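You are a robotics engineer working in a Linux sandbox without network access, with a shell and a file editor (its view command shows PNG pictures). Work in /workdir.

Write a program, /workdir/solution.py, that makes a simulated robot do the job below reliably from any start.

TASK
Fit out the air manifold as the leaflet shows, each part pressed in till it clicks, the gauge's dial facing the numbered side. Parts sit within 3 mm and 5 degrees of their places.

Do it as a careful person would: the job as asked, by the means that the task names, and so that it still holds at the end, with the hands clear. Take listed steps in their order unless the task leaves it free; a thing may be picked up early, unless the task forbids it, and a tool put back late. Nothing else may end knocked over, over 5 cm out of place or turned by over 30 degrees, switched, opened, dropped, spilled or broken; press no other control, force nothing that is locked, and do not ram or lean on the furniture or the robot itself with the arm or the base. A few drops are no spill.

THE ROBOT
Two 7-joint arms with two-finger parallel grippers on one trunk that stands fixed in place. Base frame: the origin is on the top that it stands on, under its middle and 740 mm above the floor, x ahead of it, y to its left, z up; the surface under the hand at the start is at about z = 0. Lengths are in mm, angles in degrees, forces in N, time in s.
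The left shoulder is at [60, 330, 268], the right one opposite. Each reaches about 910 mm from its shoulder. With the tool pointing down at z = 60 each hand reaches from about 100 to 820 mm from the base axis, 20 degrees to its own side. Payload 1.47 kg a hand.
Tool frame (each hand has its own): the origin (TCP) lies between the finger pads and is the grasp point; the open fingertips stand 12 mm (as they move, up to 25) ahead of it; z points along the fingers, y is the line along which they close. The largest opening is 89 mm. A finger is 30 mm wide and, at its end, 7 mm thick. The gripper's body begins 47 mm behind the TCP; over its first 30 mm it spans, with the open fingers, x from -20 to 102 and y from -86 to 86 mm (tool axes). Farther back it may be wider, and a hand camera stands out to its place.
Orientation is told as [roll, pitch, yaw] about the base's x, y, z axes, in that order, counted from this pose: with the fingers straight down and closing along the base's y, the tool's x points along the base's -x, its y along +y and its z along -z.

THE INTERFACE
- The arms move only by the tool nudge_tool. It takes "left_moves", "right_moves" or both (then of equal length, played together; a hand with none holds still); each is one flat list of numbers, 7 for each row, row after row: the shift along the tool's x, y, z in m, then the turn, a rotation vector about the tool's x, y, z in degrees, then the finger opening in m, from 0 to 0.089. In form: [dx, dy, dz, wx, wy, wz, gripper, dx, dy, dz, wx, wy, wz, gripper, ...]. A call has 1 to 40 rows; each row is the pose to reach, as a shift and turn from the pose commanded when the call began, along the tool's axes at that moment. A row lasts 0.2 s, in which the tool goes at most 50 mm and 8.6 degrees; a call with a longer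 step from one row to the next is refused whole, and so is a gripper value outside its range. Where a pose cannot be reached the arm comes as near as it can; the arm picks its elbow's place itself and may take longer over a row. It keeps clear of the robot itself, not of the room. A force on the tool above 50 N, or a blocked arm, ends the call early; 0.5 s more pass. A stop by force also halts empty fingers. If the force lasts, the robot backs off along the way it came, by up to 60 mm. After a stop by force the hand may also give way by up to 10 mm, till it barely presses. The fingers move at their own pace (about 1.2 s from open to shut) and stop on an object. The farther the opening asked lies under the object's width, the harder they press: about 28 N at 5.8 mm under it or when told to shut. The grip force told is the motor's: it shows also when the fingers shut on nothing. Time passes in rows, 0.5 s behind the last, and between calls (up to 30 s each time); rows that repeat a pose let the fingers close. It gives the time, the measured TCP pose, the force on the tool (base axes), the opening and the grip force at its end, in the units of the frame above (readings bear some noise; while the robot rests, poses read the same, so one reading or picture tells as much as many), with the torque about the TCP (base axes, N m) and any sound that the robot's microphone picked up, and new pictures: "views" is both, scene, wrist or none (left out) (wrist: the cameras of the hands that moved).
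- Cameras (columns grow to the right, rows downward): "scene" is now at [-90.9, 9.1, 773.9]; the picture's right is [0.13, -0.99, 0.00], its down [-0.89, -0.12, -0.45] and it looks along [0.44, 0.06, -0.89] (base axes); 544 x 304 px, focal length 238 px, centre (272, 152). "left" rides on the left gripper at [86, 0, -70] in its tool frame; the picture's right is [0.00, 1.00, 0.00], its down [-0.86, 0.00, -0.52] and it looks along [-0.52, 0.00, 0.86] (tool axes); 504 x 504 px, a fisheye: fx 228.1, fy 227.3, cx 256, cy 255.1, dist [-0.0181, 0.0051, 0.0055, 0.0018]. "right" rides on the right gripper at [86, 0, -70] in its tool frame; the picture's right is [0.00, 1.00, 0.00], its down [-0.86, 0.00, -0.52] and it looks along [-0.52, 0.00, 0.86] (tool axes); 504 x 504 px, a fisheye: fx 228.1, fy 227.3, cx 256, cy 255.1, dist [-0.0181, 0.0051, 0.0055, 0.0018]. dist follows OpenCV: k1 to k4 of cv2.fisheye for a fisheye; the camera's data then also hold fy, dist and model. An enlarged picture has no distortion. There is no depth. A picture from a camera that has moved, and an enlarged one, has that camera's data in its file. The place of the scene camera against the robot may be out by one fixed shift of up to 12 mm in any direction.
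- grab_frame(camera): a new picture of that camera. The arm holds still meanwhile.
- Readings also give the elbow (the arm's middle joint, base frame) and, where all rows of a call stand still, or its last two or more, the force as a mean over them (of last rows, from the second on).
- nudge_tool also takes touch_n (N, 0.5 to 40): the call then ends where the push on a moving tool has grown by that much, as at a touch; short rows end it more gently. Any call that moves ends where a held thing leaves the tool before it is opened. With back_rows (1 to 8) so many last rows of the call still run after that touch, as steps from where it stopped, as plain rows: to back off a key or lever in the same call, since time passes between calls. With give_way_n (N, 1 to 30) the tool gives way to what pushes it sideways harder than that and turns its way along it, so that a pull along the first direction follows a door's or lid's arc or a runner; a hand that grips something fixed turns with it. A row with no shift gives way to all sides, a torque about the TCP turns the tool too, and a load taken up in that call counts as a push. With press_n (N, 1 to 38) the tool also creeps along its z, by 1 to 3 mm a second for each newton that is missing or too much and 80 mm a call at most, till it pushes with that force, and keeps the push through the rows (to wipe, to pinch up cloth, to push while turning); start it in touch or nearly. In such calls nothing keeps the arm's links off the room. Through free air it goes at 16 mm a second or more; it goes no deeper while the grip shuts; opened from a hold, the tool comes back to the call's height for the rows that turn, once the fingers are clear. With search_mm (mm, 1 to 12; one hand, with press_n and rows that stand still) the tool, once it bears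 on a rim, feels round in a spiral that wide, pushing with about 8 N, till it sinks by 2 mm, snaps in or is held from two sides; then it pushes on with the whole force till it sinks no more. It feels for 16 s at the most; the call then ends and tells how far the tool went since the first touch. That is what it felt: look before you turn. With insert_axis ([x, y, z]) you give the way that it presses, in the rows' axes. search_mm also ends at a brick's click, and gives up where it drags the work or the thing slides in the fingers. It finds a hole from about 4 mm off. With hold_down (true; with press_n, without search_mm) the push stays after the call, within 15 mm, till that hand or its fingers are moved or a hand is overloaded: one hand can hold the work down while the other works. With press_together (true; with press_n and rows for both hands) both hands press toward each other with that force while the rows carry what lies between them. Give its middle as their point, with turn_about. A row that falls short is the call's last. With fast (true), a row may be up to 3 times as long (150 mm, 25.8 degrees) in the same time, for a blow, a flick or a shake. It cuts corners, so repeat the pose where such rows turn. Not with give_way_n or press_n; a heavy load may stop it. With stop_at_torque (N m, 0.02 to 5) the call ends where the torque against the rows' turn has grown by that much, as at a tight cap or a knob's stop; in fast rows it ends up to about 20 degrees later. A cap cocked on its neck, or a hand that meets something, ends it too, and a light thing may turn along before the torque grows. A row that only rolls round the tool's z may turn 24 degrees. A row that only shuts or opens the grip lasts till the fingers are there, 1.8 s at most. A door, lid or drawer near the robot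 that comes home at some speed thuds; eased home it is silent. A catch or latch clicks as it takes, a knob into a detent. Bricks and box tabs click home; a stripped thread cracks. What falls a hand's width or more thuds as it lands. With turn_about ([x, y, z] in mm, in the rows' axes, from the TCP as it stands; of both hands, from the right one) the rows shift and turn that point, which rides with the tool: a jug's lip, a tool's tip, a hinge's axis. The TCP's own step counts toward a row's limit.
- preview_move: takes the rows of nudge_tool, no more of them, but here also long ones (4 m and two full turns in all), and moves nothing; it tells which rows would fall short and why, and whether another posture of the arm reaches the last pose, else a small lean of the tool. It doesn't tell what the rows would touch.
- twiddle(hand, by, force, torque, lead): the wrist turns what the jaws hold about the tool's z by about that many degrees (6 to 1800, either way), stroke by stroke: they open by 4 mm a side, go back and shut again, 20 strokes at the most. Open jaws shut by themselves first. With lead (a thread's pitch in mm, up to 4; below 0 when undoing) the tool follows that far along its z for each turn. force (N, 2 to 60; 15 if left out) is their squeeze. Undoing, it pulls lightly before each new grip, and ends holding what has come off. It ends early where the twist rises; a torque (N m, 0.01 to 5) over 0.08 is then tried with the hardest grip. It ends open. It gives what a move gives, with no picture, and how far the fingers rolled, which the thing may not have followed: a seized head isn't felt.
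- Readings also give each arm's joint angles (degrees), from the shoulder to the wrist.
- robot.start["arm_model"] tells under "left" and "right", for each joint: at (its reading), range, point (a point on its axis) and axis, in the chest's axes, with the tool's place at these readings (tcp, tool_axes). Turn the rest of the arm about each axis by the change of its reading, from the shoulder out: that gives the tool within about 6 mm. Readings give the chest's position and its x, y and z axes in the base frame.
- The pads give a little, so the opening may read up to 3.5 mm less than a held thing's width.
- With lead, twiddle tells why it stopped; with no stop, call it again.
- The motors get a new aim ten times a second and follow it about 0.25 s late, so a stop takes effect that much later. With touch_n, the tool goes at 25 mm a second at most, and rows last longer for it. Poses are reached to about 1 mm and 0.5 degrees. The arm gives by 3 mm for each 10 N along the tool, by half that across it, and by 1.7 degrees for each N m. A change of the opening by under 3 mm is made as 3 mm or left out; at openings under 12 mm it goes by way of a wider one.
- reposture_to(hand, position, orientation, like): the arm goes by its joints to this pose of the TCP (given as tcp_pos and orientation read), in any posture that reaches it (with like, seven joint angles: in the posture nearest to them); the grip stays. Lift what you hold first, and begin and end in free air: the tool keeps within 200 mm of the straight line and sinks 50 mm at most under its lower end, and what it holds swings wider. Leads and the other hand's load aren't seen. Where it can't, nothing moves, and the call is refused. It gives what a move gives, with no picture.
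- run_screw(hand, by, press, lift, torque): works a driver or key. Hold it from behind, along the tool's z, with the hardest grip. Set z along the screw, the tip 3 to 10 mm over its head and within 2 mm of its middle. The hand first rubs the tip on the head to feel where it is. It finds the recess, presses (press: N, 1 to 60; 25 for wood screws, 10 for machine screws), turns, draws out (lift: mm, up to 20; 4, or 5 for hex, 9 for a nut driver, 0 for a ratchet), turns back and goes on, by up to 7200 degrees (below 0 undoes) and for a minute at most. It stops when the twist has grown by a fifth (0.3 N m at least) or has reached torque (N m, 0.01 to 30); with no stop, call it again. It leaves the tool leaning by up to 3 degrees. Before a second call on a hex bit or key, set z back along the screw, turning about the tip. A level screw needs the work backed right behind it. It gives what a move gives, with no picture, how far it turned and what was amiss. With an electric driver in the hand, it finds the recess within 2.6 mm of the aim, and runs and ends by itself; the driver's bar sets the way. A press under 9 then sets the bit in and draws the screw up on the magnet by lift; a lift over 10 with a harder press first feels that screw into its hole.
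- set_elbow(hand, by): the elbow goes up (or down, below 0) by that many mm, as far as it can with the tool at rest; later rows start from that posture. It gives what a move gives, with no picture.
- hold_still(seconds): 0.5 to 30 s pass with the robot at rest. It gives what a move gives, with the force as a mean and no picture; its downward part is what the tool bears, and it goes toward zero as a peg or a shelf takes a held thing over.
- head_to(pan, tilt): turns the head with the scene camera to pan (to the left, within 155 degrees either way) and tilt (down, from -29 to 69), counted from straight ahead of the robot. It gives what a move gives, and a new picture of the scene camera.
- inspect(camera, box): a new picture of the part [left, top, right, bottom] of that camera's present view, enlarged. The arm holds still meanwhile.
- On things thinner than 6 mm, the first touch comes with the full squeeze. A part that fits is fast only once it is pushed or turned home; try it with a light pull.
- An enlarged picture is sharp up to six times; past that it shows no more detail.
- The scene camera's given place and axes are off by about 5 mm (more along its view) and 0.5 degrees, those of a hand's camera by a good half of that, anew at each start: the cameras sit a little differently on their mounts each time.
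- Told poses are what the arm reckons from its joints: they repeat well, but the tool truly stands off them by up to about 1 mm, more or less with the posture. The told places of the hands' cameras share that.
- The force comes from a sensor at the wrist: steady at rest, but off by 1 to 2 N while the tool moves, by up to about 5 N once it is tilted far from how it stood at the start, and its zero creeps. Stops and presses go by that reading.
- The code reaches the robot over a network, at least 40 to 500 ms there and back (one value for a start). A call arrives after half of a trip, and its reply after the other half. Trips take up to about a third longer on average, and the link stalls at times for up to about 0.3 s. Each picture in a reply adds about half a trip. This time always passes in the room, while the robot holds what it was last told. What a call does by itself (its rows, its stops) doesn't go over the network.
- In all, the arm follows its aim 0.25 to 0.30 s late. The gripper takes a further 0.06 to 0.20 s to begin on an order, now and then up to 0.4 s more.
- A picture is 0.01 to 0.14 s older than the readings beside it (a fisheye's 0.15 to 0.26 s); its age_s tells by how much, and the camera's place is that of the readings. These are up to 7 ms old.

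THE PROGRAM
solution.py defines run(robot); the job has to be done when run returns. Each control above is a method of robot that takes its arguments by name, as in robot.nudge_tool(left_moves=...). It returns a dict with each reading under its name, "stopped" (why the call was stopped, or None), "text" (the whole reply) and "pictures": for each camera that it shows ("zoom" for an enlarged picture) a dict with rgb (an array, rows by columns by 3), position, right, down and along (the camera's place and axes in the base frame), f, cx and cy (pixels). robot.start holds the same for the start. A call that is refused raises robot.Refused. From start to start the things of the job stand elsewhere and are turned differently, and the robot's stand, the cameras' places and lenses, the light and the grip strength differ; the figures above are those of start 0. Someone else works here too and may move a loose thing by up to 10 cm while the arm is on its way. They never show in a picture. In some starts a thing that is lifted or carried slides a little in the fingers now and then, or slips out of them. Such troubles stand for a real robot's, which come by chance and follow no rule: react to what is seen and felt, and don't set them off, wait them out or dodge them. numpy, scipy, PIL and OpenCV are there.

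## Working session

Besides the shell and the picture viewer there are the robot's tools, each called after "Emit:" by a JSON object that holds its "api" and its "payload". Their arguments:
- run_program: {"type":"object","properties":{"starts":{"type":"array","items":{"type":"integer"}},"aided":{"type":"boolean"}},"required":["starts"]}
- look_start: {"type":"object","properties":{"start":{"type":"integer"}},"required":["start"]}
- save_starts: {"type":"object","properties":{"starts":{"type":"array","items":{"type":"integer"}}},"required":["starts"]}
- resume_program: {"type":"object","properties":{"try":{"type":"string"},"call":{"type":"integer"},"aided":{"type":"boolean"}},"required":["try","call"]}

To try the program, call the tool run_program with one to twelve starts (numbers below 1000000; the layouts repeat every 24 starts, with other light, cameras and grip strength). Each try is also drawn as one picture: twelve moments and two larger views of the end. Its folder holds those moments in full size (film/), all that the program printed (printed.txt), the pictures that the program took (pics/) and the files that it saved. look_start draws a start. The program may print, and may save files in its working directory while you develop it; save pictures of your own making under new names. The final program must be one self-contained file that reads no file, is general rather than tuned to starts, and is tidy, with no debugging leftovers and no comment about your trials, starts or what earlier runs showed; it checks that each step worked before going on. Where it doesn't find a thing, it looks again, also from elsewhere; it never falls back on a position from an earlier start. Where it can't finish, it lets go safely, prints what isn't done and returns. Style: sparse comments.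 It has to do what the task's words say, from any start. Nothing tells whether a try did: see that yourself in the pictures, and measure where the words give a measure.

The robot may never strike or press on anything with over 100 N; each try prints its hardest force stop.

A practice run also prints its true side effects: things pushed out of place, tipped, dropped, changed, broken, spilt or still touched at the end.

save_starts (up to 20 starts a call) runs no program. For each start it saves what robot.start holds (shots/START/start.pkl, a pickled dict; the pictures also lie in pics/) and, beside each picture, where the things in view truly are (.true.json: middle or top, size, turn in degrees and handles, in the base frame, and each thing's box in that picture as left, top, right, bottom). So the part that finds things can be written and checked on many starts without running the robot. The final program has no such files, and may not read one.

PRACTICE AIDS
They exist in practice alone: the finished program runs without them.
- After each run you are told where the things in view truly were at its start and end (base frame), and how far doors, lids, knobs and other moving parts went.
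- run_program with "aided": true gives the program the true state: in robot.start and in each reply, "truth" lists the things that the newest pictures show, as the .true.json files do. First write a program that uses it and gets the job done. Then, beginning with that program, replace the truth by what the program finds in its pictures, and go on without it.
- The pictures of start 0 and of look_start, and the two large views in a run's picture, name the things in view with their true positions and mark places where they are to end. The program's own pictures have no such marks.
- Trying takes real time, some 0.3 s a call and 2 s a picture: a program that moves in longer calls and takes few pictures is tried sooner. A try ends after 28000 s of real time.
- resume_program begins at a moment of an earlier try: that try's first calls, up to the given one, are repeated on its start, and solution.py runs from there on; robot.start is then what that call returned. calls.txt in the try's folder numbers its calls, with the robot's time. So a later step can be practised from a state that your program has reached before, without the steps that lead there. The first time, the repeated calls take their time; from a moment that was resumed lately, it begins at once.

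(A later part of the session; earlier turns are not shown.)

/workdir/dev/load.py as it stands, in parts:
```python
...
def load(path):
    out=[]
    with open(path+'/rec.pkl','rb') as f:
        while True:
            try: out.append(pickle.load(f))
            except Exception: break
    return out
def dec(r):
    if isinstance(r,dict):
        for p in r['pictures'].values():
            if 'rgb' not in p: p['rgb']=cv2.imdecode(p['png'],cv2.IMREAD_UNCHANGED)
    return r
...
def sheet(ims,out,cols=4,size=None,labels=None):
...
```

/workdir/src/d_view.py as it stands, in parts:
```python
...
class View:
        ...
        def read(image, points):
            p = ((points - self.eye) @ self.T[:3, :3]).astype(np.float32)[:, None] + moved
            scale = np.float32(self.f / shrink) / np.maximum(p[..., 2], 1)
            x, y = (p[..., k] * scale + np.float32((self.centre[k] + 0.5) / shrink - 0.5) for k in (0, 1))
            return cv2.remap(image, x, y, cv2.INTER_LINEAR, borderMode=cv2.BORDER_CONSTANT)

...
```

```bash
cd /workdir && cat src/e_hand.py dev/rec.py dev/load.py dev/lib.py dev/survey1.py
```

```text
# ---------------------------------------------------------------- moving one hand

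class Hand:
    """One arm with its gripper and camera, kept clear of the room and of its partner."""

    def __init__(self, robot, name, room):
        self.robot, self.name, self.room = robot, name, room
        self.arm = Arm(robot.start["arm_model"][name], pose(robot.start["chest position"]))
        self.side = np.sign(self.arm.shoulder[1])
        self.partner = self.load = None
        self.correction = np.eye(4)
        self.random = np.random.default_rng(1)
        self._read(robot.start)
        self.aim, self.opening = self.T, min(self.width, 89.0)

    def _read(self, reply):
        turned = Rotation.from_euler("xyz", reply[self.name + "_orientation"], degrees=True).as_matrix()
        self.T = pose(reply[self.name + "_tcp_pos"], turned @ DOWN)
        self.q = np.array(reply[self.name + "_joint angles"], float)
        self.width = reply[self.name + "_grip_width"]
        self.force = np.array(reply[self.name + "_force"], float)

    def call(self, control, **arguments):
        try:
            reply = getattr(self.robot, control)(**arguments)
        except self.robot.Refused as refusal:
            raise Trouble(f"{control} was refused: {refusal}") from None
        for hand in (self, self.partner):
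            if hand.name + "_orientation" in reply:
                hand._read(reply)
        return reply

    # Clearances

    def tool_spheres(self, opening=None):
        spheres = [PALM, finger_spheres(self.width if opening is None else opening)]
        return np.vstack(spheres + ([self.load.spheres()] if self.load else []))

    def body(self):
        """The spheres of the links and of the tool, where they are now."""
        links = self.arm.link_spheres(self.arm.frames(self.q[None]))
        return np.concatenate(links, 1), carried(self.T[None], self.tool_spheres())

    def arm_gap(self, Q):
        """The least gap around the links; what the tool itself meets is judged elsewhere."""
        frames = self.arm.frames(Q)
        links = self.arm.link_spheres(frames)
        tool = carried(frames[:, 6] @ self.arm.tool, self.tool_spheres()[::2])
        inner, outer = np.concatenate(links[:4], 1), np.concatenate(links[2:], 1)
        partner_links, partner_tool = self.partner.body()
        return np.min([box_gap(outer, self.room.boxes() + [TABLE], 60.0),
                       sphere_gap(inner, tool),
                       sphere_gap(np.concatenate(links[:2], 1), np.concatenate(links[4:], 1)),
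                       sphere_gap(outer, np.concatenate([partner_links, partner_tool[:, ::2]], 1)),
                       sphere_gap(tool, partner_links)], 0)

    def tool_gap(self, T):
        tool = carried(T, self.tool_spheres())
        return np.minimum(box_gap(tool, self.room.boxes() + [TABLE]), sphere_gap(tool, self.partner.body()[1]))

    def _slack(self, Q):
        return np.minimum(self.arm_gap(Q), self.tool_gap(self.arm.frames(Q)[:, 6] @ self.arm.tool)) - 18

    # Planning

    def postures(self, ways, costs, seeds=6):
        """Ranks postures from which the tool can follow one of the ways, each a few poses in a row."""
        ways, first = np.asarray(ways), np.asarray(ways)[:, 0]
        starts = np.concatenate([self.arm.seeds(first, seeds), np.tile(self.q, (len(ways), 1, 1))], 1)
        index = np.repeat(np.arange(len(ways)), seeds + 1)
        begin = Q = starts.reshape(-1, 7)
        worst = np.zeros(len(Q))
        for step in range(ways.shape[1]):
            after, good = self.arm.ik(ways[index, step], Q)
            if step == 0:
                begin = after
            else:
                good &= np.abs(after - Q).max(1) < 40
            Q, begin, index, worst = after[good], begin[good], index[good], worst[good]
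            if not len(Q):
                return []
            worst = np.maximum(worst, self._strain(Q))
        total = np.asarray(costs)[index] + worst + np.abs(begin - self.q).max(1) / 60
        return [Plan(total[i], index[i], begin[i]) for i in np.argsort(total) if np.isfinite(total[i])]

    def _strain(self, Q):
        gap = self.arm_gap(Q)
        spare = np.minimum(Q - self.arm.low, self.arm.high - Q)
        spare[:, 3] = np.minimum(spare[:, 3] + 8, Q[:, 3] - 20)
        strain = (np.maximum(0, 1 - spare / 30) ** 2).sum(1) * 12 + np.maximum(0, 1 - np.abs(Q[:, 5]) / 25) * 4
        return np.where(gap > 10, strain + np.maximum(0, 1 - gap / 55) ** 2 * 14, np.inf)

    def _route(self, goal):
        """Lazy search for a chain of straight joint moves through postures drawn around the direct one."""
        nodes = np.array([self.q, goal])
        ends = np.minimum(self._slack(nodes) - 2, 0)

        def free(a, b):
            Q = np.linspace(nodes[a], nodes[b], int(np.abs(nodes[b] - nodes[a]).max() / 1.5) + 3)
            near = np.abs(Q[:, None] - nodes[:2]).max(-1) < 15
            need = (near * ends).min(1)
            return all((self._slack(Q[s]) >= need[s]).all() for s in (slice(2, None, 8), slice(None)))

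        for spread in (0, 12, 25, 45, 70):
            if spread:
                share = self.random.choice([0, 0, 0.3, 0.5, 0.7, 1, 1], (200, 1))
                drawn = self.q + share * (goal - self.q) + self.random.normal(0, spread, (200, 7))
                drawn = np.clip(drawn, self.arm.low + 12, self.arm.high - 12)
                nodes = np.vstack([nodes[:2], nodes[2::3], drawn[self._slack(drawn) > 8]])
            apart = norm((nodes[:, None] - nodes) * (1, 1, 0.8, 0.8, 0.5, 0.5, 0.3)) + 10
            queue, came_from, tests = [(0.0, 0.0, 0, 0)], {}, 0
            while queue and tests < 350 and 1 not in came_from:
                _, length, node, before = heapq.heappop(queue)
                if node in came_from:
                    continue
                tests += 1
                if node == 0 or free(before, node):
                    came_from[node] = before
                    for n in range(len(nodes)):
                        if n not in came_from:
                            further = length + apart[node, n]
                            heapq.heappush(queue, (further + 1.5 * apart[n, 1], further, n, node))
            if 1 in came_from:
                path = [1]
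                while came_from[path[-1]]:
                    path.append(came_from[path[-1]])
                return nodes[path[::-1]]
        raise Trouble("no free way for the arm")

    # Moves

    def travel(self, goal):
        for corner in self._route(goal):
            legs = int(np.ceil((np.abs(corner - self.q) / (50, 40, 60, 50, 70, 70, 180)).max() + 1e-6))
            for q in np.linspace(self.q, corner, legs + 1)[1:]:
                T = self.arm.fk(q)
                angles = Rotation.from_matrix(T[:3, :3] @ DOWN).as_euler("xyz", degrees=True)
                reply = self.call("reposture_to", hand=self.name, position=T[:3, 3].tolist(),
                                  orientation=angles.tolist(), like=q.tolist())
                self._arrive(T, reply)
                if reply["stopped"] or np.abs(self.q - q).max() > 30:
                    raise Trouble("the arm did not get where it was sent")

    def go(self, ways, costs, plans=None):
        """Travels to the first pose of the best way that the arm can follow; returns that way's index."""
        plans = self.postures(ways, costs) if plans is None else plans
        failed = []
        for plan in plans:
            if len(failed) < 5 and all(np.abs(plan.q - q).max() > 20 for q in failed):
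                try:
                    self.travel(plan.q)
                    if len(ways[plan.way]) == 1 or self._can_follow(ways[plan.way][1:]):
                        return plan.way
                except Trouble:
                    pass
                failed.append(plan.q)
        raise Trouble(f"the {self.name} hand cannot get there")

    def _row(self, T):
        change = inverse(self.aim) @ T
        return np.r_[change[:3, 3] / 1000, turn_vector(change[:3, :3])]

    def _can_follow(self, poses):
        rows = [float(v) for T in poses for v in (*self._row(T), self.opening / 1000)]
        return "fall short" not in self.call("preview_move", **{self.name + "_moves": rows})["text"]

    def _arrive(self, T, reply):
        self.aim = T if not reply["stopped"] and norm(T[:3, 3] - self.T[:3, 3]) < 2 else self.T

    def move(self, T, step=25.0, rest=1, **options):
        """One straight move of the tool; returns the reply."""
        row = self._row(T)
        count = int(max(1, np.ceil(norm(row[:3]) * 1000 / step), np.ceil(norm(row[3:]) / 6)))
        rows = [float(v) for i in range(1, count + rest + 1) for v in (*row * min(i / count, 1), self.opening / 1000)]
        reply = self.call("nudge_tool", **{self.name + "_moves": rows}, **options)
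        self._arrive(T, reply)
        return reply

    def grip(self, opening):
        self.opening = float(np.clip(opening, 0, 89))
        self.move(self.aim, rest=2)

    def park(self):
        spots = [pose((x, self.side * y, 400), tool_down(self.side * yaw))
                 for x in (200, 260) for y in (470, 530) for yaw in (0, 45, 90, 135)]
        if min(norm(T[:3, 3] - self.T[:3, 3]) for T in spots) > 10:
            self.go([[T] for T in spots], np.zeros(len(spots)))


import pickle, time, traceback
np.set_printoptions(precision=1, suppress=True, linewidth=200)
LOG = open("log.txt", "w")
def log(*a): print(*a, file=LOG, flush=True)
class Rec:
    def __init__(s, robot):
        s.r = robot; s.start = robot.start; s.Refused = robot.Refused; s.calls = []; s.tag = ""; s.f = open("rec.pkl", "wb"); s.n = 0
        pickle.dump(("start", {}, s.strip(robot.start), ""), s.f); s.last = dict(robot.start)
    def strip(s, r):
        r = dict(r); r["pictures"] = {c: {**{k: v for k, v in p.items() if k != "rgb"}, "png": cv2.imencode(".png", p["rgb"], [cv2.IMWRITE_PNG_COMPRESSION, 1])[1]} for c, p in r.get("pictures", {}).items()}
        return r
    def __getattr__(s, n):
        def f(**k):
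            s.n += 1
            try: r = getattr(s.r, n)(**k)
            except s.r.Refused as e:
                log("REFUSED", s.n, n, str(e)[:200]); pickle.dump((n, k, str(e), s.tag), s.f); s.f.flush(); raise
            pickle.dump((n, k, s.strip(r), s.tag), s.f); s.f.flush(); s.last.update(r)
            if n == "reposture_to":
                d = np.array(r[k["hand"] + "_joint angles"]) - k["like"]
                if np.abs(d).max() > 10: log("posture off", s.n, d, np.array(k["like"]))
            if r.get("stopped") and "touch" not in r["stopped"]: log("STOP", s.n, n, r["stopped"][:150])
            if "out of reach" in r["text"] or "fall short" in r["text"]: log("SHORT", s.n, n, [l[:200] for l in r["text"].split("\n") if "reach" in l or "short" in l])
            return r
        return f
import pickle, cv2, numpy as np, glob, sys
import os
if os.path.exists('/tmp/a.png'): os.remove('/tmp/a.png')
np.set_printoptions(precision=2,suppress=True,linewidth=200)
def load(path):
    out=[]
    with open(path+'/rec.pkl','rb') as f:
        while True:
            try: out.append(pickle.load(f))
            except Exception: break
    return out
def dec(r):
    if isinstance(r,dict):
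        for p in r['pictures'].values():
            if 'rgb' not in p: p['rgb']=cv2.imdecode(p['png'],cv2.IMREAD_UNCHANGED)
    return r
def src(g,extra=()):
    for f in sorted(glob.glob('/workdir/src/*.py'))+list(extra):
        exec(compile(open(f).read(),f,'exec'),g)
def sheet(ims,out,cols=4,size=None,labels=None):
    if size: ims=[cv2.resize(i,(int(i.shape[1]*size),int(i.shape[0]*size)),interpolation=cv2.INTER_AREA if size<1 else cv2.INTER_LINEAR) for i in ims]
    h=max(i.shape[0] for i in ims); w=max(i.shape[1] for i in ims); rows=(len(ims)+cols-1)//cols
    M=np.zeros((rows*h,cols*w,3),np.uint8)
    for k,i in enumerate(ims):
        if i.ndim==2: i=np.dstack([i]*3)
        i=np.ascontiguousarray(i.astype(np.uint8))
        if labels: i=i.copy(); cv2.putText(i,str(labels[k]),(3,12),0,0.42,(255,255,0),1)
        M[k//cols*h:k//cols*h+i.shape[0],k%cols*w:k%cols*w+i.shape[1]]=i
    cv2.imwrite(out,M[...,::-1])
import sys; sys.path.insert(0,'/workdir/dev')
from load import *
src(globals())
def overlay(v,bodies,T,crop=None,zoom=1,im=None):
    f=features(bodies,T,v.eye); im=v.rgb if im is None else im
    c=v.project(f.edges.mean(0)); o=np.zeros(2)
    if crop:
        o=np.round(c-crop); im=cv2.getRectSubPix(v.rgb,(2*crop,2*crop),tuple(o+crop-0.5))
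    im=cv2.resize(im,None,fx=zoom,fy=zoom,interpolation=cv2.INTER_CUBIC)
    for u,s in zip(v.project(f.edges),v.sees(f.edges)):
        cv2.circle(im,tuple(np.round(((u-o+0.5)*zoom-0.5)*8).astype(int)),8,(0,255,0) if s else (255,0,255),-1,cv2.LINE_AA,3)
    return im

FISH=dict(f=228.1,fy=227.3,cx=256,cy=255.1,dist=np.array([-0.0181,0.0051,0.0055,0.0018]))
class Room:
    fixed=[]
    def boxes(s): return list(s.fixed)
def look(hands,point,dist,yaws,tilts,half,rec,tag,only=None):
    ways,costs=[],[]
    for yaw in yaws:
        for tilt,c in tilts:
            R=tool_down(yaw,tilt); T=pose(point-R@(CAMERA[:3,3]+dist*CAMERA[:3,2]),R)
            eye=(T@CAMERA)[:3,3]; line=np.c_[np.linspace(eye,point+(0,0,15),25),np.full(25,8.)]
            if box_gap(line[None],hands[0].room.trunk)[0]>0: ways.append([T]);costs.append(c)
    if not ways: return log("NOWAY",tag)
    ways=np.array(ways);costs=np.array(costs)
    order=sorted(hands,key=lambda h:norm(h.arm.shoulder[:2]-point[:2])-(100 if h is only else 0)) if not isinstance(only,list) else only
    for h in order:
        try:
            h.partner.park()
            ok=h.tool_gap(ways[:,0])>15
            if not ok.any(): continue
            h.go(ways[ok],costs[ok])
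        except Trouble as e:
            log(tag,h.name,e); continue
        rec.tag=tag+'@'+h.name
        if half>100: h.call('grab_frame',camera=h.name)
        h.call('inspect',camera=h.name,box=[256-half,255-half,256+half,255+half]); return h
    log('FAILED',tag)
def run(robot):
    rec=Rec(robot); room=Room(); hands=[Hand(rec,n,room) for n in HANDS]
    hands[0].partner,hands[1].partner=hands[1],hands[0]
    room.trunk=trunk_boxes({h.name:h.arm for h in hands})
    room.fixed=room.trunk+[slab(pose((600,0,0)),600,1500,0,110),slab(pose((1000,0,0)),470,1500,0,215),slab(pose((1200,0,0)),550,1500,0,2000)]
    rec.head_to(pan=0,tilt=62)
    t=time.time()
    for h in hands: h.park()
    log('parked',time.time()-t,rec.last['time'],hands[0].q,hands[1].q)
    rec.tag='scene'; rec.grab_frame(camera='scene')
    truth={}
    for x in robot.start['truth']: truth[(x['name'],tuple(x['centre']))]=x
    block=np.array([x for x in truth.values() if 'block' in x['name']][0]['centre'])
    last=None
    for x,dy in ((150,-250),(390,-250),(390,0),(150,0),(150,250),(390,250)):
        last=look(hands,np.array([x,block[1]+dy,0.]),350,range(-180,180,30),((31,0),(15,1.5),(0,4)),140,rec,'survey',last)
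    log('survey',time.time()-t,rec.last['time'])
    for h in hands:
        for yaw in (-90,0,90,180):
            look(hands,np.array([block[0],block[1],38.]),230,(yaw-15,yaw,yaw+15),((0,0),(15,1),(-15,2)),105,rec,'calib',[h])
    log('calib',time.time()-t,rec.last['time'])
    for x in sorted(truth.values(),key=lambda x:x['centre'][1]):
        if 'block' not in x['name']:
            last=look(hands,np.array(x['centre']),265,range(-180,180,30),((0,0),(15,1),(31,2)),42,rec,'part '+x['name']+str(x['centre']),last)
    log('parts',time.time()-t,rec.last['time'])
```

```bash
cd /workdir && ls runs shots start0/pics && cat dev/base.py | head -60 && cat dev/tune.py && cat /tmp/t2.py; python3 - <<'E'
import json
for t in json.load(open('/workdir/shots/0/pics/000_scene.true.json')) if True else []:
    print(t)
E
```

```text
runs:
002_start0
003_start0
004_start0
005_start0
006_start0
007_start0
007_start4
007_start8
008_start0
009_start0
010_start0
011_start0
012_start0
013_start0
014_start0
015_start1
015_start11
015_start2
015_start3
015_start5
015_start6
015_start8

shots:
0
1
10
11
2
3
4
5
6
7
8
9

start0/pics:
000_left.json
000_left.png
000_right.json
000_right.png
000_scene.json
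000_scene.png
import numpy as np, cv2, pickle
from scipy.spatial.transform import Rotation as Rot
np.set_printoptions(precision=2,suppress=True,linewidth=200)
R0=np.diag([-1.,1.,-1.])
def rpy(r,p,y): return Rot.from_euler('xyz',[r,p,y],degrees=True).as_matrix()@R0
def to_rpy(R): return Rot.from_matrix(R@R0.T).as_euler('xyz',degrees=True)
def rv(v): return Rot.from_rotvec(np.array(v,float),degrees=True).as_matrix()
def down(yaw,tilt=0): return rpy(0,0,yaw)@rv([0,tilt,0])
def log(*a): print(*a,file=LOG,flush=True)
class B:
    def __init__(s,robot):
        global LOG; LOG=open('log.txt','w')
        s.r=robot; s.st=dict(robot.start); s.g={h:s.st[h+'_grip_width'] for h in('left','right')}; s.pics=[]
    def call(s,n,**k):
        r=getattr(s.r,n)(**k); s.st.update({a:b for a,b in r.items()}); return r
    def pose(s,h): return np.array(s.st[h+'_tcp_pos']),rpy(*s.st[h+'_orientation'])
    def rows(s,h,p,R,g=None,v=40,w=8,hold=1):
        p0,Ra=s.pose(h)
        if g is None: g=s.g[h]
        d=Ra.T@(np.array(p,float)-p0); a=Rot.from_matrix(Ra.T@R).as_rotvec(degrees=True)
        n=int(max(1,np.ceil(np.linalg.norm(d)/v),np.ceil(np.linalg.norm(a)/w)))
        out=[]
        for i in list(range(1,n+1))+[n]*hold: out+=list(d*i/n/1000)+list(a*i/n)+[min(g,89)/1000]
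        return [float(x) for x in out]
    def go(s,h,p,R=None,g=None,v=40,w=8,hold=1,show=True,**k):
        if R is None: R=s.pose(h)[1]
        r=s.call('nudge_tool',**{h+'_moves':s.rows(h,p,R,g,v,w,hold)},**k)
        if g is not None: s.g[h]=g
        if show: s.show(h,r,p,R)
        return r
    def show(s,h,r,p=None,R=None):
        q,Q=s.pose(h)
        std=('tcp_pos','orientation','force','moment','grip_width','gripper_force','joint angles','elbow','mean force')
        extra=[l[:150] for l in r['text'].split('\n') if not l.startswith(tuple(a+'_'+b+':' for a in('left','right') for b in std)+('time','chest','head pan','right joints','left joints','stopped in'))]
        print(h[0],q,s.st[h+'_orientation'],'F',s.st[h+'_force'],'w',s.st[h+'_grip_width'],(r['stopped'] or '')[28:70],*extra,file=LOG,flush=True)
    def press(s,h,n,rows=5,**k):
        t=s.st['time']
        r=s.call('nudge_tool',**{h+'_moves':[0,0,0,0,0,0,s.g[h]/1000]*rows},press_n=n,**k); print('press',n,k,round(s.st['time']-t,1),end=' ',file=LOG); s.show(h,r); return r
    def keep(s,r,tag=''):
        for c,p in r['pictures'].items():
            s.pics.append(dict(tag=tag,cam=c,pic=p,st={k:v for k,v in s.st.items() if k not in('pictures','text')}))
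        return r
    def grab(s,c,tag=''): return s.keep(s.call('grab_frame',camera=c),tag)['pictures'][c]
    def zoom(s,c,box,tag=''): return s.keep(s.call('inspect',camera=c,box=[int(round(b)) for b in box]),tag+'@'+c)['pictures']['zoom']
    def save(s): pickle.dump(s.pics,open('pics.pkl','wb'))
    def cam(s,h):
        p,R=s.pose(h); a=np.radians(31.15)
        C=R@np.array([[0,1,0],[-np.cos(a),0,-np.sin(a)],[-np.sin(a),0,np.cos(a)]]).T
        return dict(position=p+R@[86,0,-70],right=C[:,0],down=C[:,1],along=C[:,2],f=228.1,fy=227.3,cx=256,cy=255.1,dist=np.array([-0.0181,0.0051,0.0055,0.0018]),model='fisheye')
    def zoom_at(s,h,X,half=42,tag=''):
        u=proj(s.cam(h),X)[0]; u=np.clip(u,half,504-half)
        return s.zoom(h,[u[0]-half,u[1]-half,u[0]+half,u[1]+half],tag)
    def aim(s,h,X,dist,yaw,tilt=0,**k):
        R=down(yaw,tilt); a=np.radians(31.15)
        p=np.array(X,float)-R@(np.array([86,0,-70])+dist*np.array([-np.sin(a),0,np.cos(a)]))
        return s.go(h,p,R,**k)
def proj(c,X):
    X=np.atleast_2d(np.array(X,float))-c['position']
    x,y,z=X@c['right'],X@c['down'],X@c['along']
    if c.get('model')=='fisheye':
exec(open('/workdir/dev/lib.py').read())
def toolT(r,h): return pose(r[h+'_tcp_pos'],Rotation.from_euler('xyz',r[h+'_orientation'],degrees=True).as_matrix()@DOWN)
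def lying(tilt,z,mid,roll=0): return pose((0,0,z))@pose(R=turn(EY*tilt)@turn(EZ*roll))@pose((0,0,-mid))
M={'large':(cartridge(14.1),pose(),0),'small':(cartridge(11.85),pose(),0),'blue ':(collet(11.7,BLUE),pose(),0),'orang':(collet(9.6,ORANGE),pose(),0),
'push-':(HOSE_TAIL,lying(96,9,25.5),1),'yello':(STOPPER,lying(83,9.6,21),1),'sinte':(SILENCER,lying(90,8,24.5),1),'black':(GAUGE,lying(90,10,37,-90),1)}
cal=pickle.load(open('/tmp/cal.pkl','rb')); D={k:[] for k in M}
for run in ['runs/014_start0']+[f'runs/015_start{i}' for i in (1,2,3,5,6,8)]:
  st={}
  for n,k,r,tag in load(run):
    if isinstance(r,dict): st.update(r)
    if n=='inspect' and tag[5:10] in M:
        key=tag[5:10]; h=k['camera']; Tt=toolT(st,h); v=View(dec(r)['pictures']['zoom'],Tt@cal[run,h]@inverse(Tt)); B,T0,yaws=M[key]
        X=np.array(eval('['+tag.split('[')[1].split(']')[0]+']'))
        if X[2]>20: continue
        X[2]=0
        c=search(v,B,[pose(X,turn(EZ*y))@T0 for y in (range(0,360,10) if yaws else [0])],grid(8,8,1.2),1.2,5)
        fr=np.diag([3,3,.3,1,1,6.])
        R=[refine([v],B,T,fr) for s,T in c]; i=int(np.argmax([q for T,q in R])); T,q=R[i]
        D[key].append([v,T,q,c[0][0],i,(apply(T,apply(inverse(T0),[0,0,0]))-X)[:2]])
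out=[]
for key,L in D.items():
    B=M[key][0]
    print(key,'coarse',np.array([l[3] for l in L]),'\n  fine',np.array([l[2] for l in L]),[l[4] for l in L],'err',np.array([norm(l[5]) for l in L]).round(1),'tilt',np.median([angle(l[1][:3,2],EZ) for l in L]).round(1))
    for body in B:
      rh=np.c_[norm(body.rims[0][:,:2]),body.rims[0][:,2]].round(2); txt=[]
      for r,h in sorted(set(map(tuple,rh)),key=lambda a:a[::-1]):
        A=[];b=[];tot=0;w=0
        for v,T,q,*_ in L:
            F=T@body.T; f=features(B,T,v.eye); loc=apply(inverse(F),f.edges); m=(np.abs(norm(loc[:,:2])-r)<.01)&(np.abs(loc[:,2]-h)<.01)
            if not m.any(): continue
            e=f.edges[m]; g=v.grain(e[0]); px,ac,me=v.nearest_edges(e,f.along[m],0.35/g); u=v.project(e); rad=unit(loc[m]*(1,1,0))@F[:3,:3].T
            A.append(np.c_[((v.project(e+rad)-u)*ac).sum(1),((v.project(e+F[:3,2])-u)*ac).sum(1)]*(me*g)[:,None]); b.append(((px-u)*ac).sum(1)*me*g); tot+=m.sum(); w+=me.sum()
        if A:
            A=np.vstack(A);b=np.concatenate(b); x=np.linalg.solve(A.T@A+0.5*np.eye(2),A.T@b); txt.append(f'({r},{h})>({r+x[0]:.2f},{h+x[1]:.2f}) m{w/tot:.2f}')
      print('   ','; '.join(txt))
    out+= [overlay(l[0],B,l[1],170,1) for l in sorted(L,key=lambda l:l[2])[:3]]
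sheet(out,'/tmp/a.png',6,0.85)
exec(open('/workdir/dev/lib.py').read())
from scipy.optimize import least_squares
import time
def toolT(r,h): return pose(r[h+'_tcp_pos'],Rotation.from_euler('xyz',r[h+'_orientation'],degrees=True).as_matrix()@DOWN)
KEY=np.array([(x,y,38) for x in (-80,0,80) for y in (-15,15)],float)
cal={}; out=[]
for run in ['runs/014_start0']+[f'runs/015_start{i}' for i in (1,2,3,5,6,8)]:
    L=load(run); b=[t for t in L[0][2]['truth'] if 'block' in t['name']][0]; st={}; obs={h:[] for h in HANDS}
    for n,k,r,tag in L:
        if isinstance(r,dict): st.update(r)
        if n=='inspect' and tag.startswith('calib'):
            p=dec(r)['pictures']['zoom']; v=View(p); h=k['camera']; t=time.time()
            P=[pose((*b['centre'][:2],0),turn(EZ*(b['yaw']+d))) for d in(-2,0,2,180)]
            s,T=search(v,BLOCK,P,grid(14,14,2),2)[0]
            (T,q),(_,s)=sorted([refine([v],BLOCK,T@pose(R=turn(EZ*d)),np.diag([3,3,4,.5,.5,2]),3,EZ*38) for d in(0,180)],key=lambda a:-a[1])
            obs[h].append((toolT(st,h),v,v.project(apply(T,KEY)),T,s,q))
            if len(out)<8: out.append(overlay(v,BLOCK,T))
    for h in HANDS:
        O=obs[h]
        def res(x):
            C=nudged(np.eye(4),x[:6],CAMERA[:3,3]); B=nudged(O[0][3],np.r_[x[6:8],0,0,0,x[8]],O[0][3][:3,3]); B=pose((*B[:2,3],0),turn(EZ*yaw_of(B[:3,0]))); e=[]
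            for Tt,v,px,*_ in O: e.append(((v.project(apply(Tt@inverse(C)@inverse(Tt)@B,KEY))-px)*v.grain(B[:3,3])).ravel()/0.3)
            res.B=B;res.C=C
            return np.r_[np.concatenate(e),x[:6]/(3,3,3,.4,.4,.4)]
        s=least_squares(res,np.zeros(9)); res(s.x)
        cal[run,h]=res.C
        print(run[-2:],h,len(O),s.x[:6],'rms %.2f'%(np.sqrt((s.fun[:-6]**2).mean())*.3),(res.B[:2,3]-3.3*res.B[:2,0]-b['centre'][:2]),'%.1f'%(yaw_of(res.B[:3,0])-b['yaw']),np.array([o[4:] for o in O]).ravel())
pickle.dump(cal,open('/tmp/cal.pkl','wb'))
sheet(out,'/tmp/a.png',4,0.9)
time_s
things
```

View /workdir/start0/pics/000_scene.png

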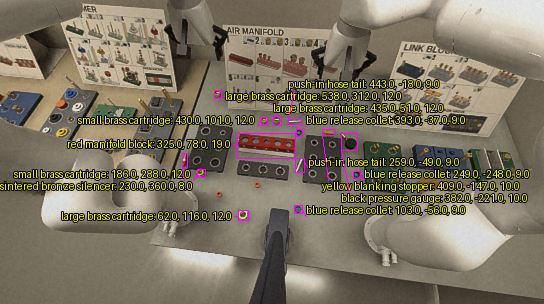

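```bash
cd /workdir && cat > /tmp/s1.py <<'E'
exec(open('/workdir/dev/lib.py').read())
ims=[];lab=[]
for run in ['runs/014_start0','runs/015_start5']:
    for n,k,r,tag in load(run):
        if n=='inspect' and tag.startswith('survey'):
            p=dec(r)['pictures']['zoom']; ims.append(p['rgb']); lab.append(run[-2:]+tag); print(p['rgb'].shape,p['f'],p['position'])
sheet(ims,'/tmp/a.png',4,0.8,lab)
E
python3 /tmp/s1.py; python3 - <<'E'
import json
d=json.load(open('/workdir/shots/0/pics/000_scene.true.json'))
for t in d['things']: print(t)
E
```

```text
(504, 504, 3) 296.4 [ 150.2 -171.6  348.8]
(504, 504, 3) 296.4 [ 389.9 -171.4  349.5]
(504, 504, 3) 296.4 [388.9  78.6 349.8]
(504, 504, 3) 296.4 [148.6  79.3 349.7]
(504, 504, 3) 296.4 [150.  328.  349.7]
(504, 504, 3) 296.4 [389.6 327.7 350. ]
(504, 504, 3) 296.4 [ 149.1 -172.   349.9]
(504, 504, 3) 296.4 [ 388.4 -170.4  350. ]
(504, 504, 3) 296.4 [389.5  76.7 350.2]
(504, 504, 3) 296.4 [148.1  77.5 349.8]
(504, 504, 3) 296.4 [148.2 328.3 349.2]
(504, 504, 3) 296.4 [388.5 326.6 350. ]
{'name': 'red manifold block', 'centre': [325.0, 78.0, 19.0], 'size': [209.0, 72.0, 38.0], 'yaw': -90.0, 'tilt': 0, 'foot_top_z': [0.0, 38.0], 'box': [237, 133, 295, 158]}
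{'name': 'large brass cartridge', 'centre': [62.0, 116.0, 12.0], 'size': [28.0, 28.0, 23.0], 'yaw': 179.0, 'tilt': 0, 'foot_top_z': [0.0, 23.0], 'box': [238, 210, 248, 220]}
{'name': 'blue release collet', 'centre': [103.0, -56.0, 9.0], 'size': [24.0, 24.0, 17.0], 'yaw': -129.0, 'tilt': 0, 'foot_top_z': [0.0, 17.0], 'box': [294, 205, 302, 213]}
{'name': 'large brass cartridge', 'centre': [435.0, 51.0, 12.0], 'size': [28.0, 28.0, 23.0], 'yaw': 80.0, 'tilt': 0, 'foot_top_z': [0.0, 23.0], 'box': [273, 116, 281, 125]}
{'name': 'blue release collet', 'centre': [249.0, -248.0, 9.0], 'size': [24.0, 24.0, 17.0], 'yaw': 31.0, 'tilt': 0, 'foot_top_z': [0.0, 17.0], 'box': [353, 171, 360, 178]}
{'name': 'small brass cartridge', 'centre': [186.0, 288.0, 12.0], 'size': [24.0, 24.0, 23.0], 'yaw': 177.0, 'tilt': 0, 'foot_top_z': [0.0, 23.0], 'box': [197, 169, 205, 177]}
{'name': 'orange release collet', 'centre': [120.0, 207.0, 9.0], 'size': [19.0, 19.0, 17.0], 'yaw': -18.0, 'tilt': 0, 'foot_top_z': [0.0, 17.0]}
{'name': 'large brass cartridge', 'centre': [538.0, 312.0, 12.0], 'size': [28.0, 28.0, 23.0], 'yaw': -25.0, 'tilt': 0, 'foot_top_z': [0.0, 23.0], 'box': [214, 90, 221, 98]}
{'name': 'blue release collet', 'centre': [393.0, -37.0, 9.0], 'size': [24.0, 24.0, 17.0], 'yaw': 138.0, 'tilt': 0, 'foot_top_z': [0.0, 17.0], 'box': [296, 129, 302, 136]}
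{'name': 'small brass cartridge', 'centre': [430.0, 101.0, 12.0], 'size': [24.0, 24.0, 23.0], 'yaw': -32.0, 'tilt': 0, 'foot_top_z': [0.0, 23.0], 'box': [261, 117, 267, 125]}
{'name': 'orange release collet', 'centre': [167.0, 86.0, 9.0], 'size': [19.0, 19.0, 17.0], 'yaw': 77.0, 'tilt': 0, 'foot_top_z': [0.0, 17.0]}
{'name': 'push-in hose tail', 'centre': [259.0, -49.0, 9.0], 'size': [18.0, 18.0, 51.0], 'yaw': -134.0, 'tilt': 96, 'foot_top_z': [-4.0, 22.0], 'box': [295, 158, 304, 172]}
{'name': 'push-in hose tail', 'centre': [443.0, -18.0, 9.0], 'size': [18.0, 18.0, 51.0], 'yaw': -12.0, 'tilt': 96, 'foot_top_z': [-4.0, 22.0], 'box': [288, 119, 301, 124]}
{'name': 'yellow blanking stopper', 'centre': [409.0, -147.0, 10.0], 'size': [20.0, 20.0, 42.0], 'yaw': -91.0, 'tilt': 83, 'foot_top_z': [-3.0, 22.0], 'box': [322, 129, 334, 135]}
{'name': 'sintered bronze silencer', 'centre': [230.0, 360.0, 8.0], 'size': [18.0, 16.0, 49.0], 'yaw': -82.0, 'tilt': 90, 'foot_top_z': [0.0, 16.0], 'box': [182, 153, 187, 167]}
{'name': 'black pressure gauge', 'centre': [382.0, -221.0, 10.0], 'size': [39.0, 20.0, 74.0], 'yaw': -51.0, 'tilt': 90, 'foot_top_z': [0.0, 20.0], 'box': [341, 133, 357, 150]}
```

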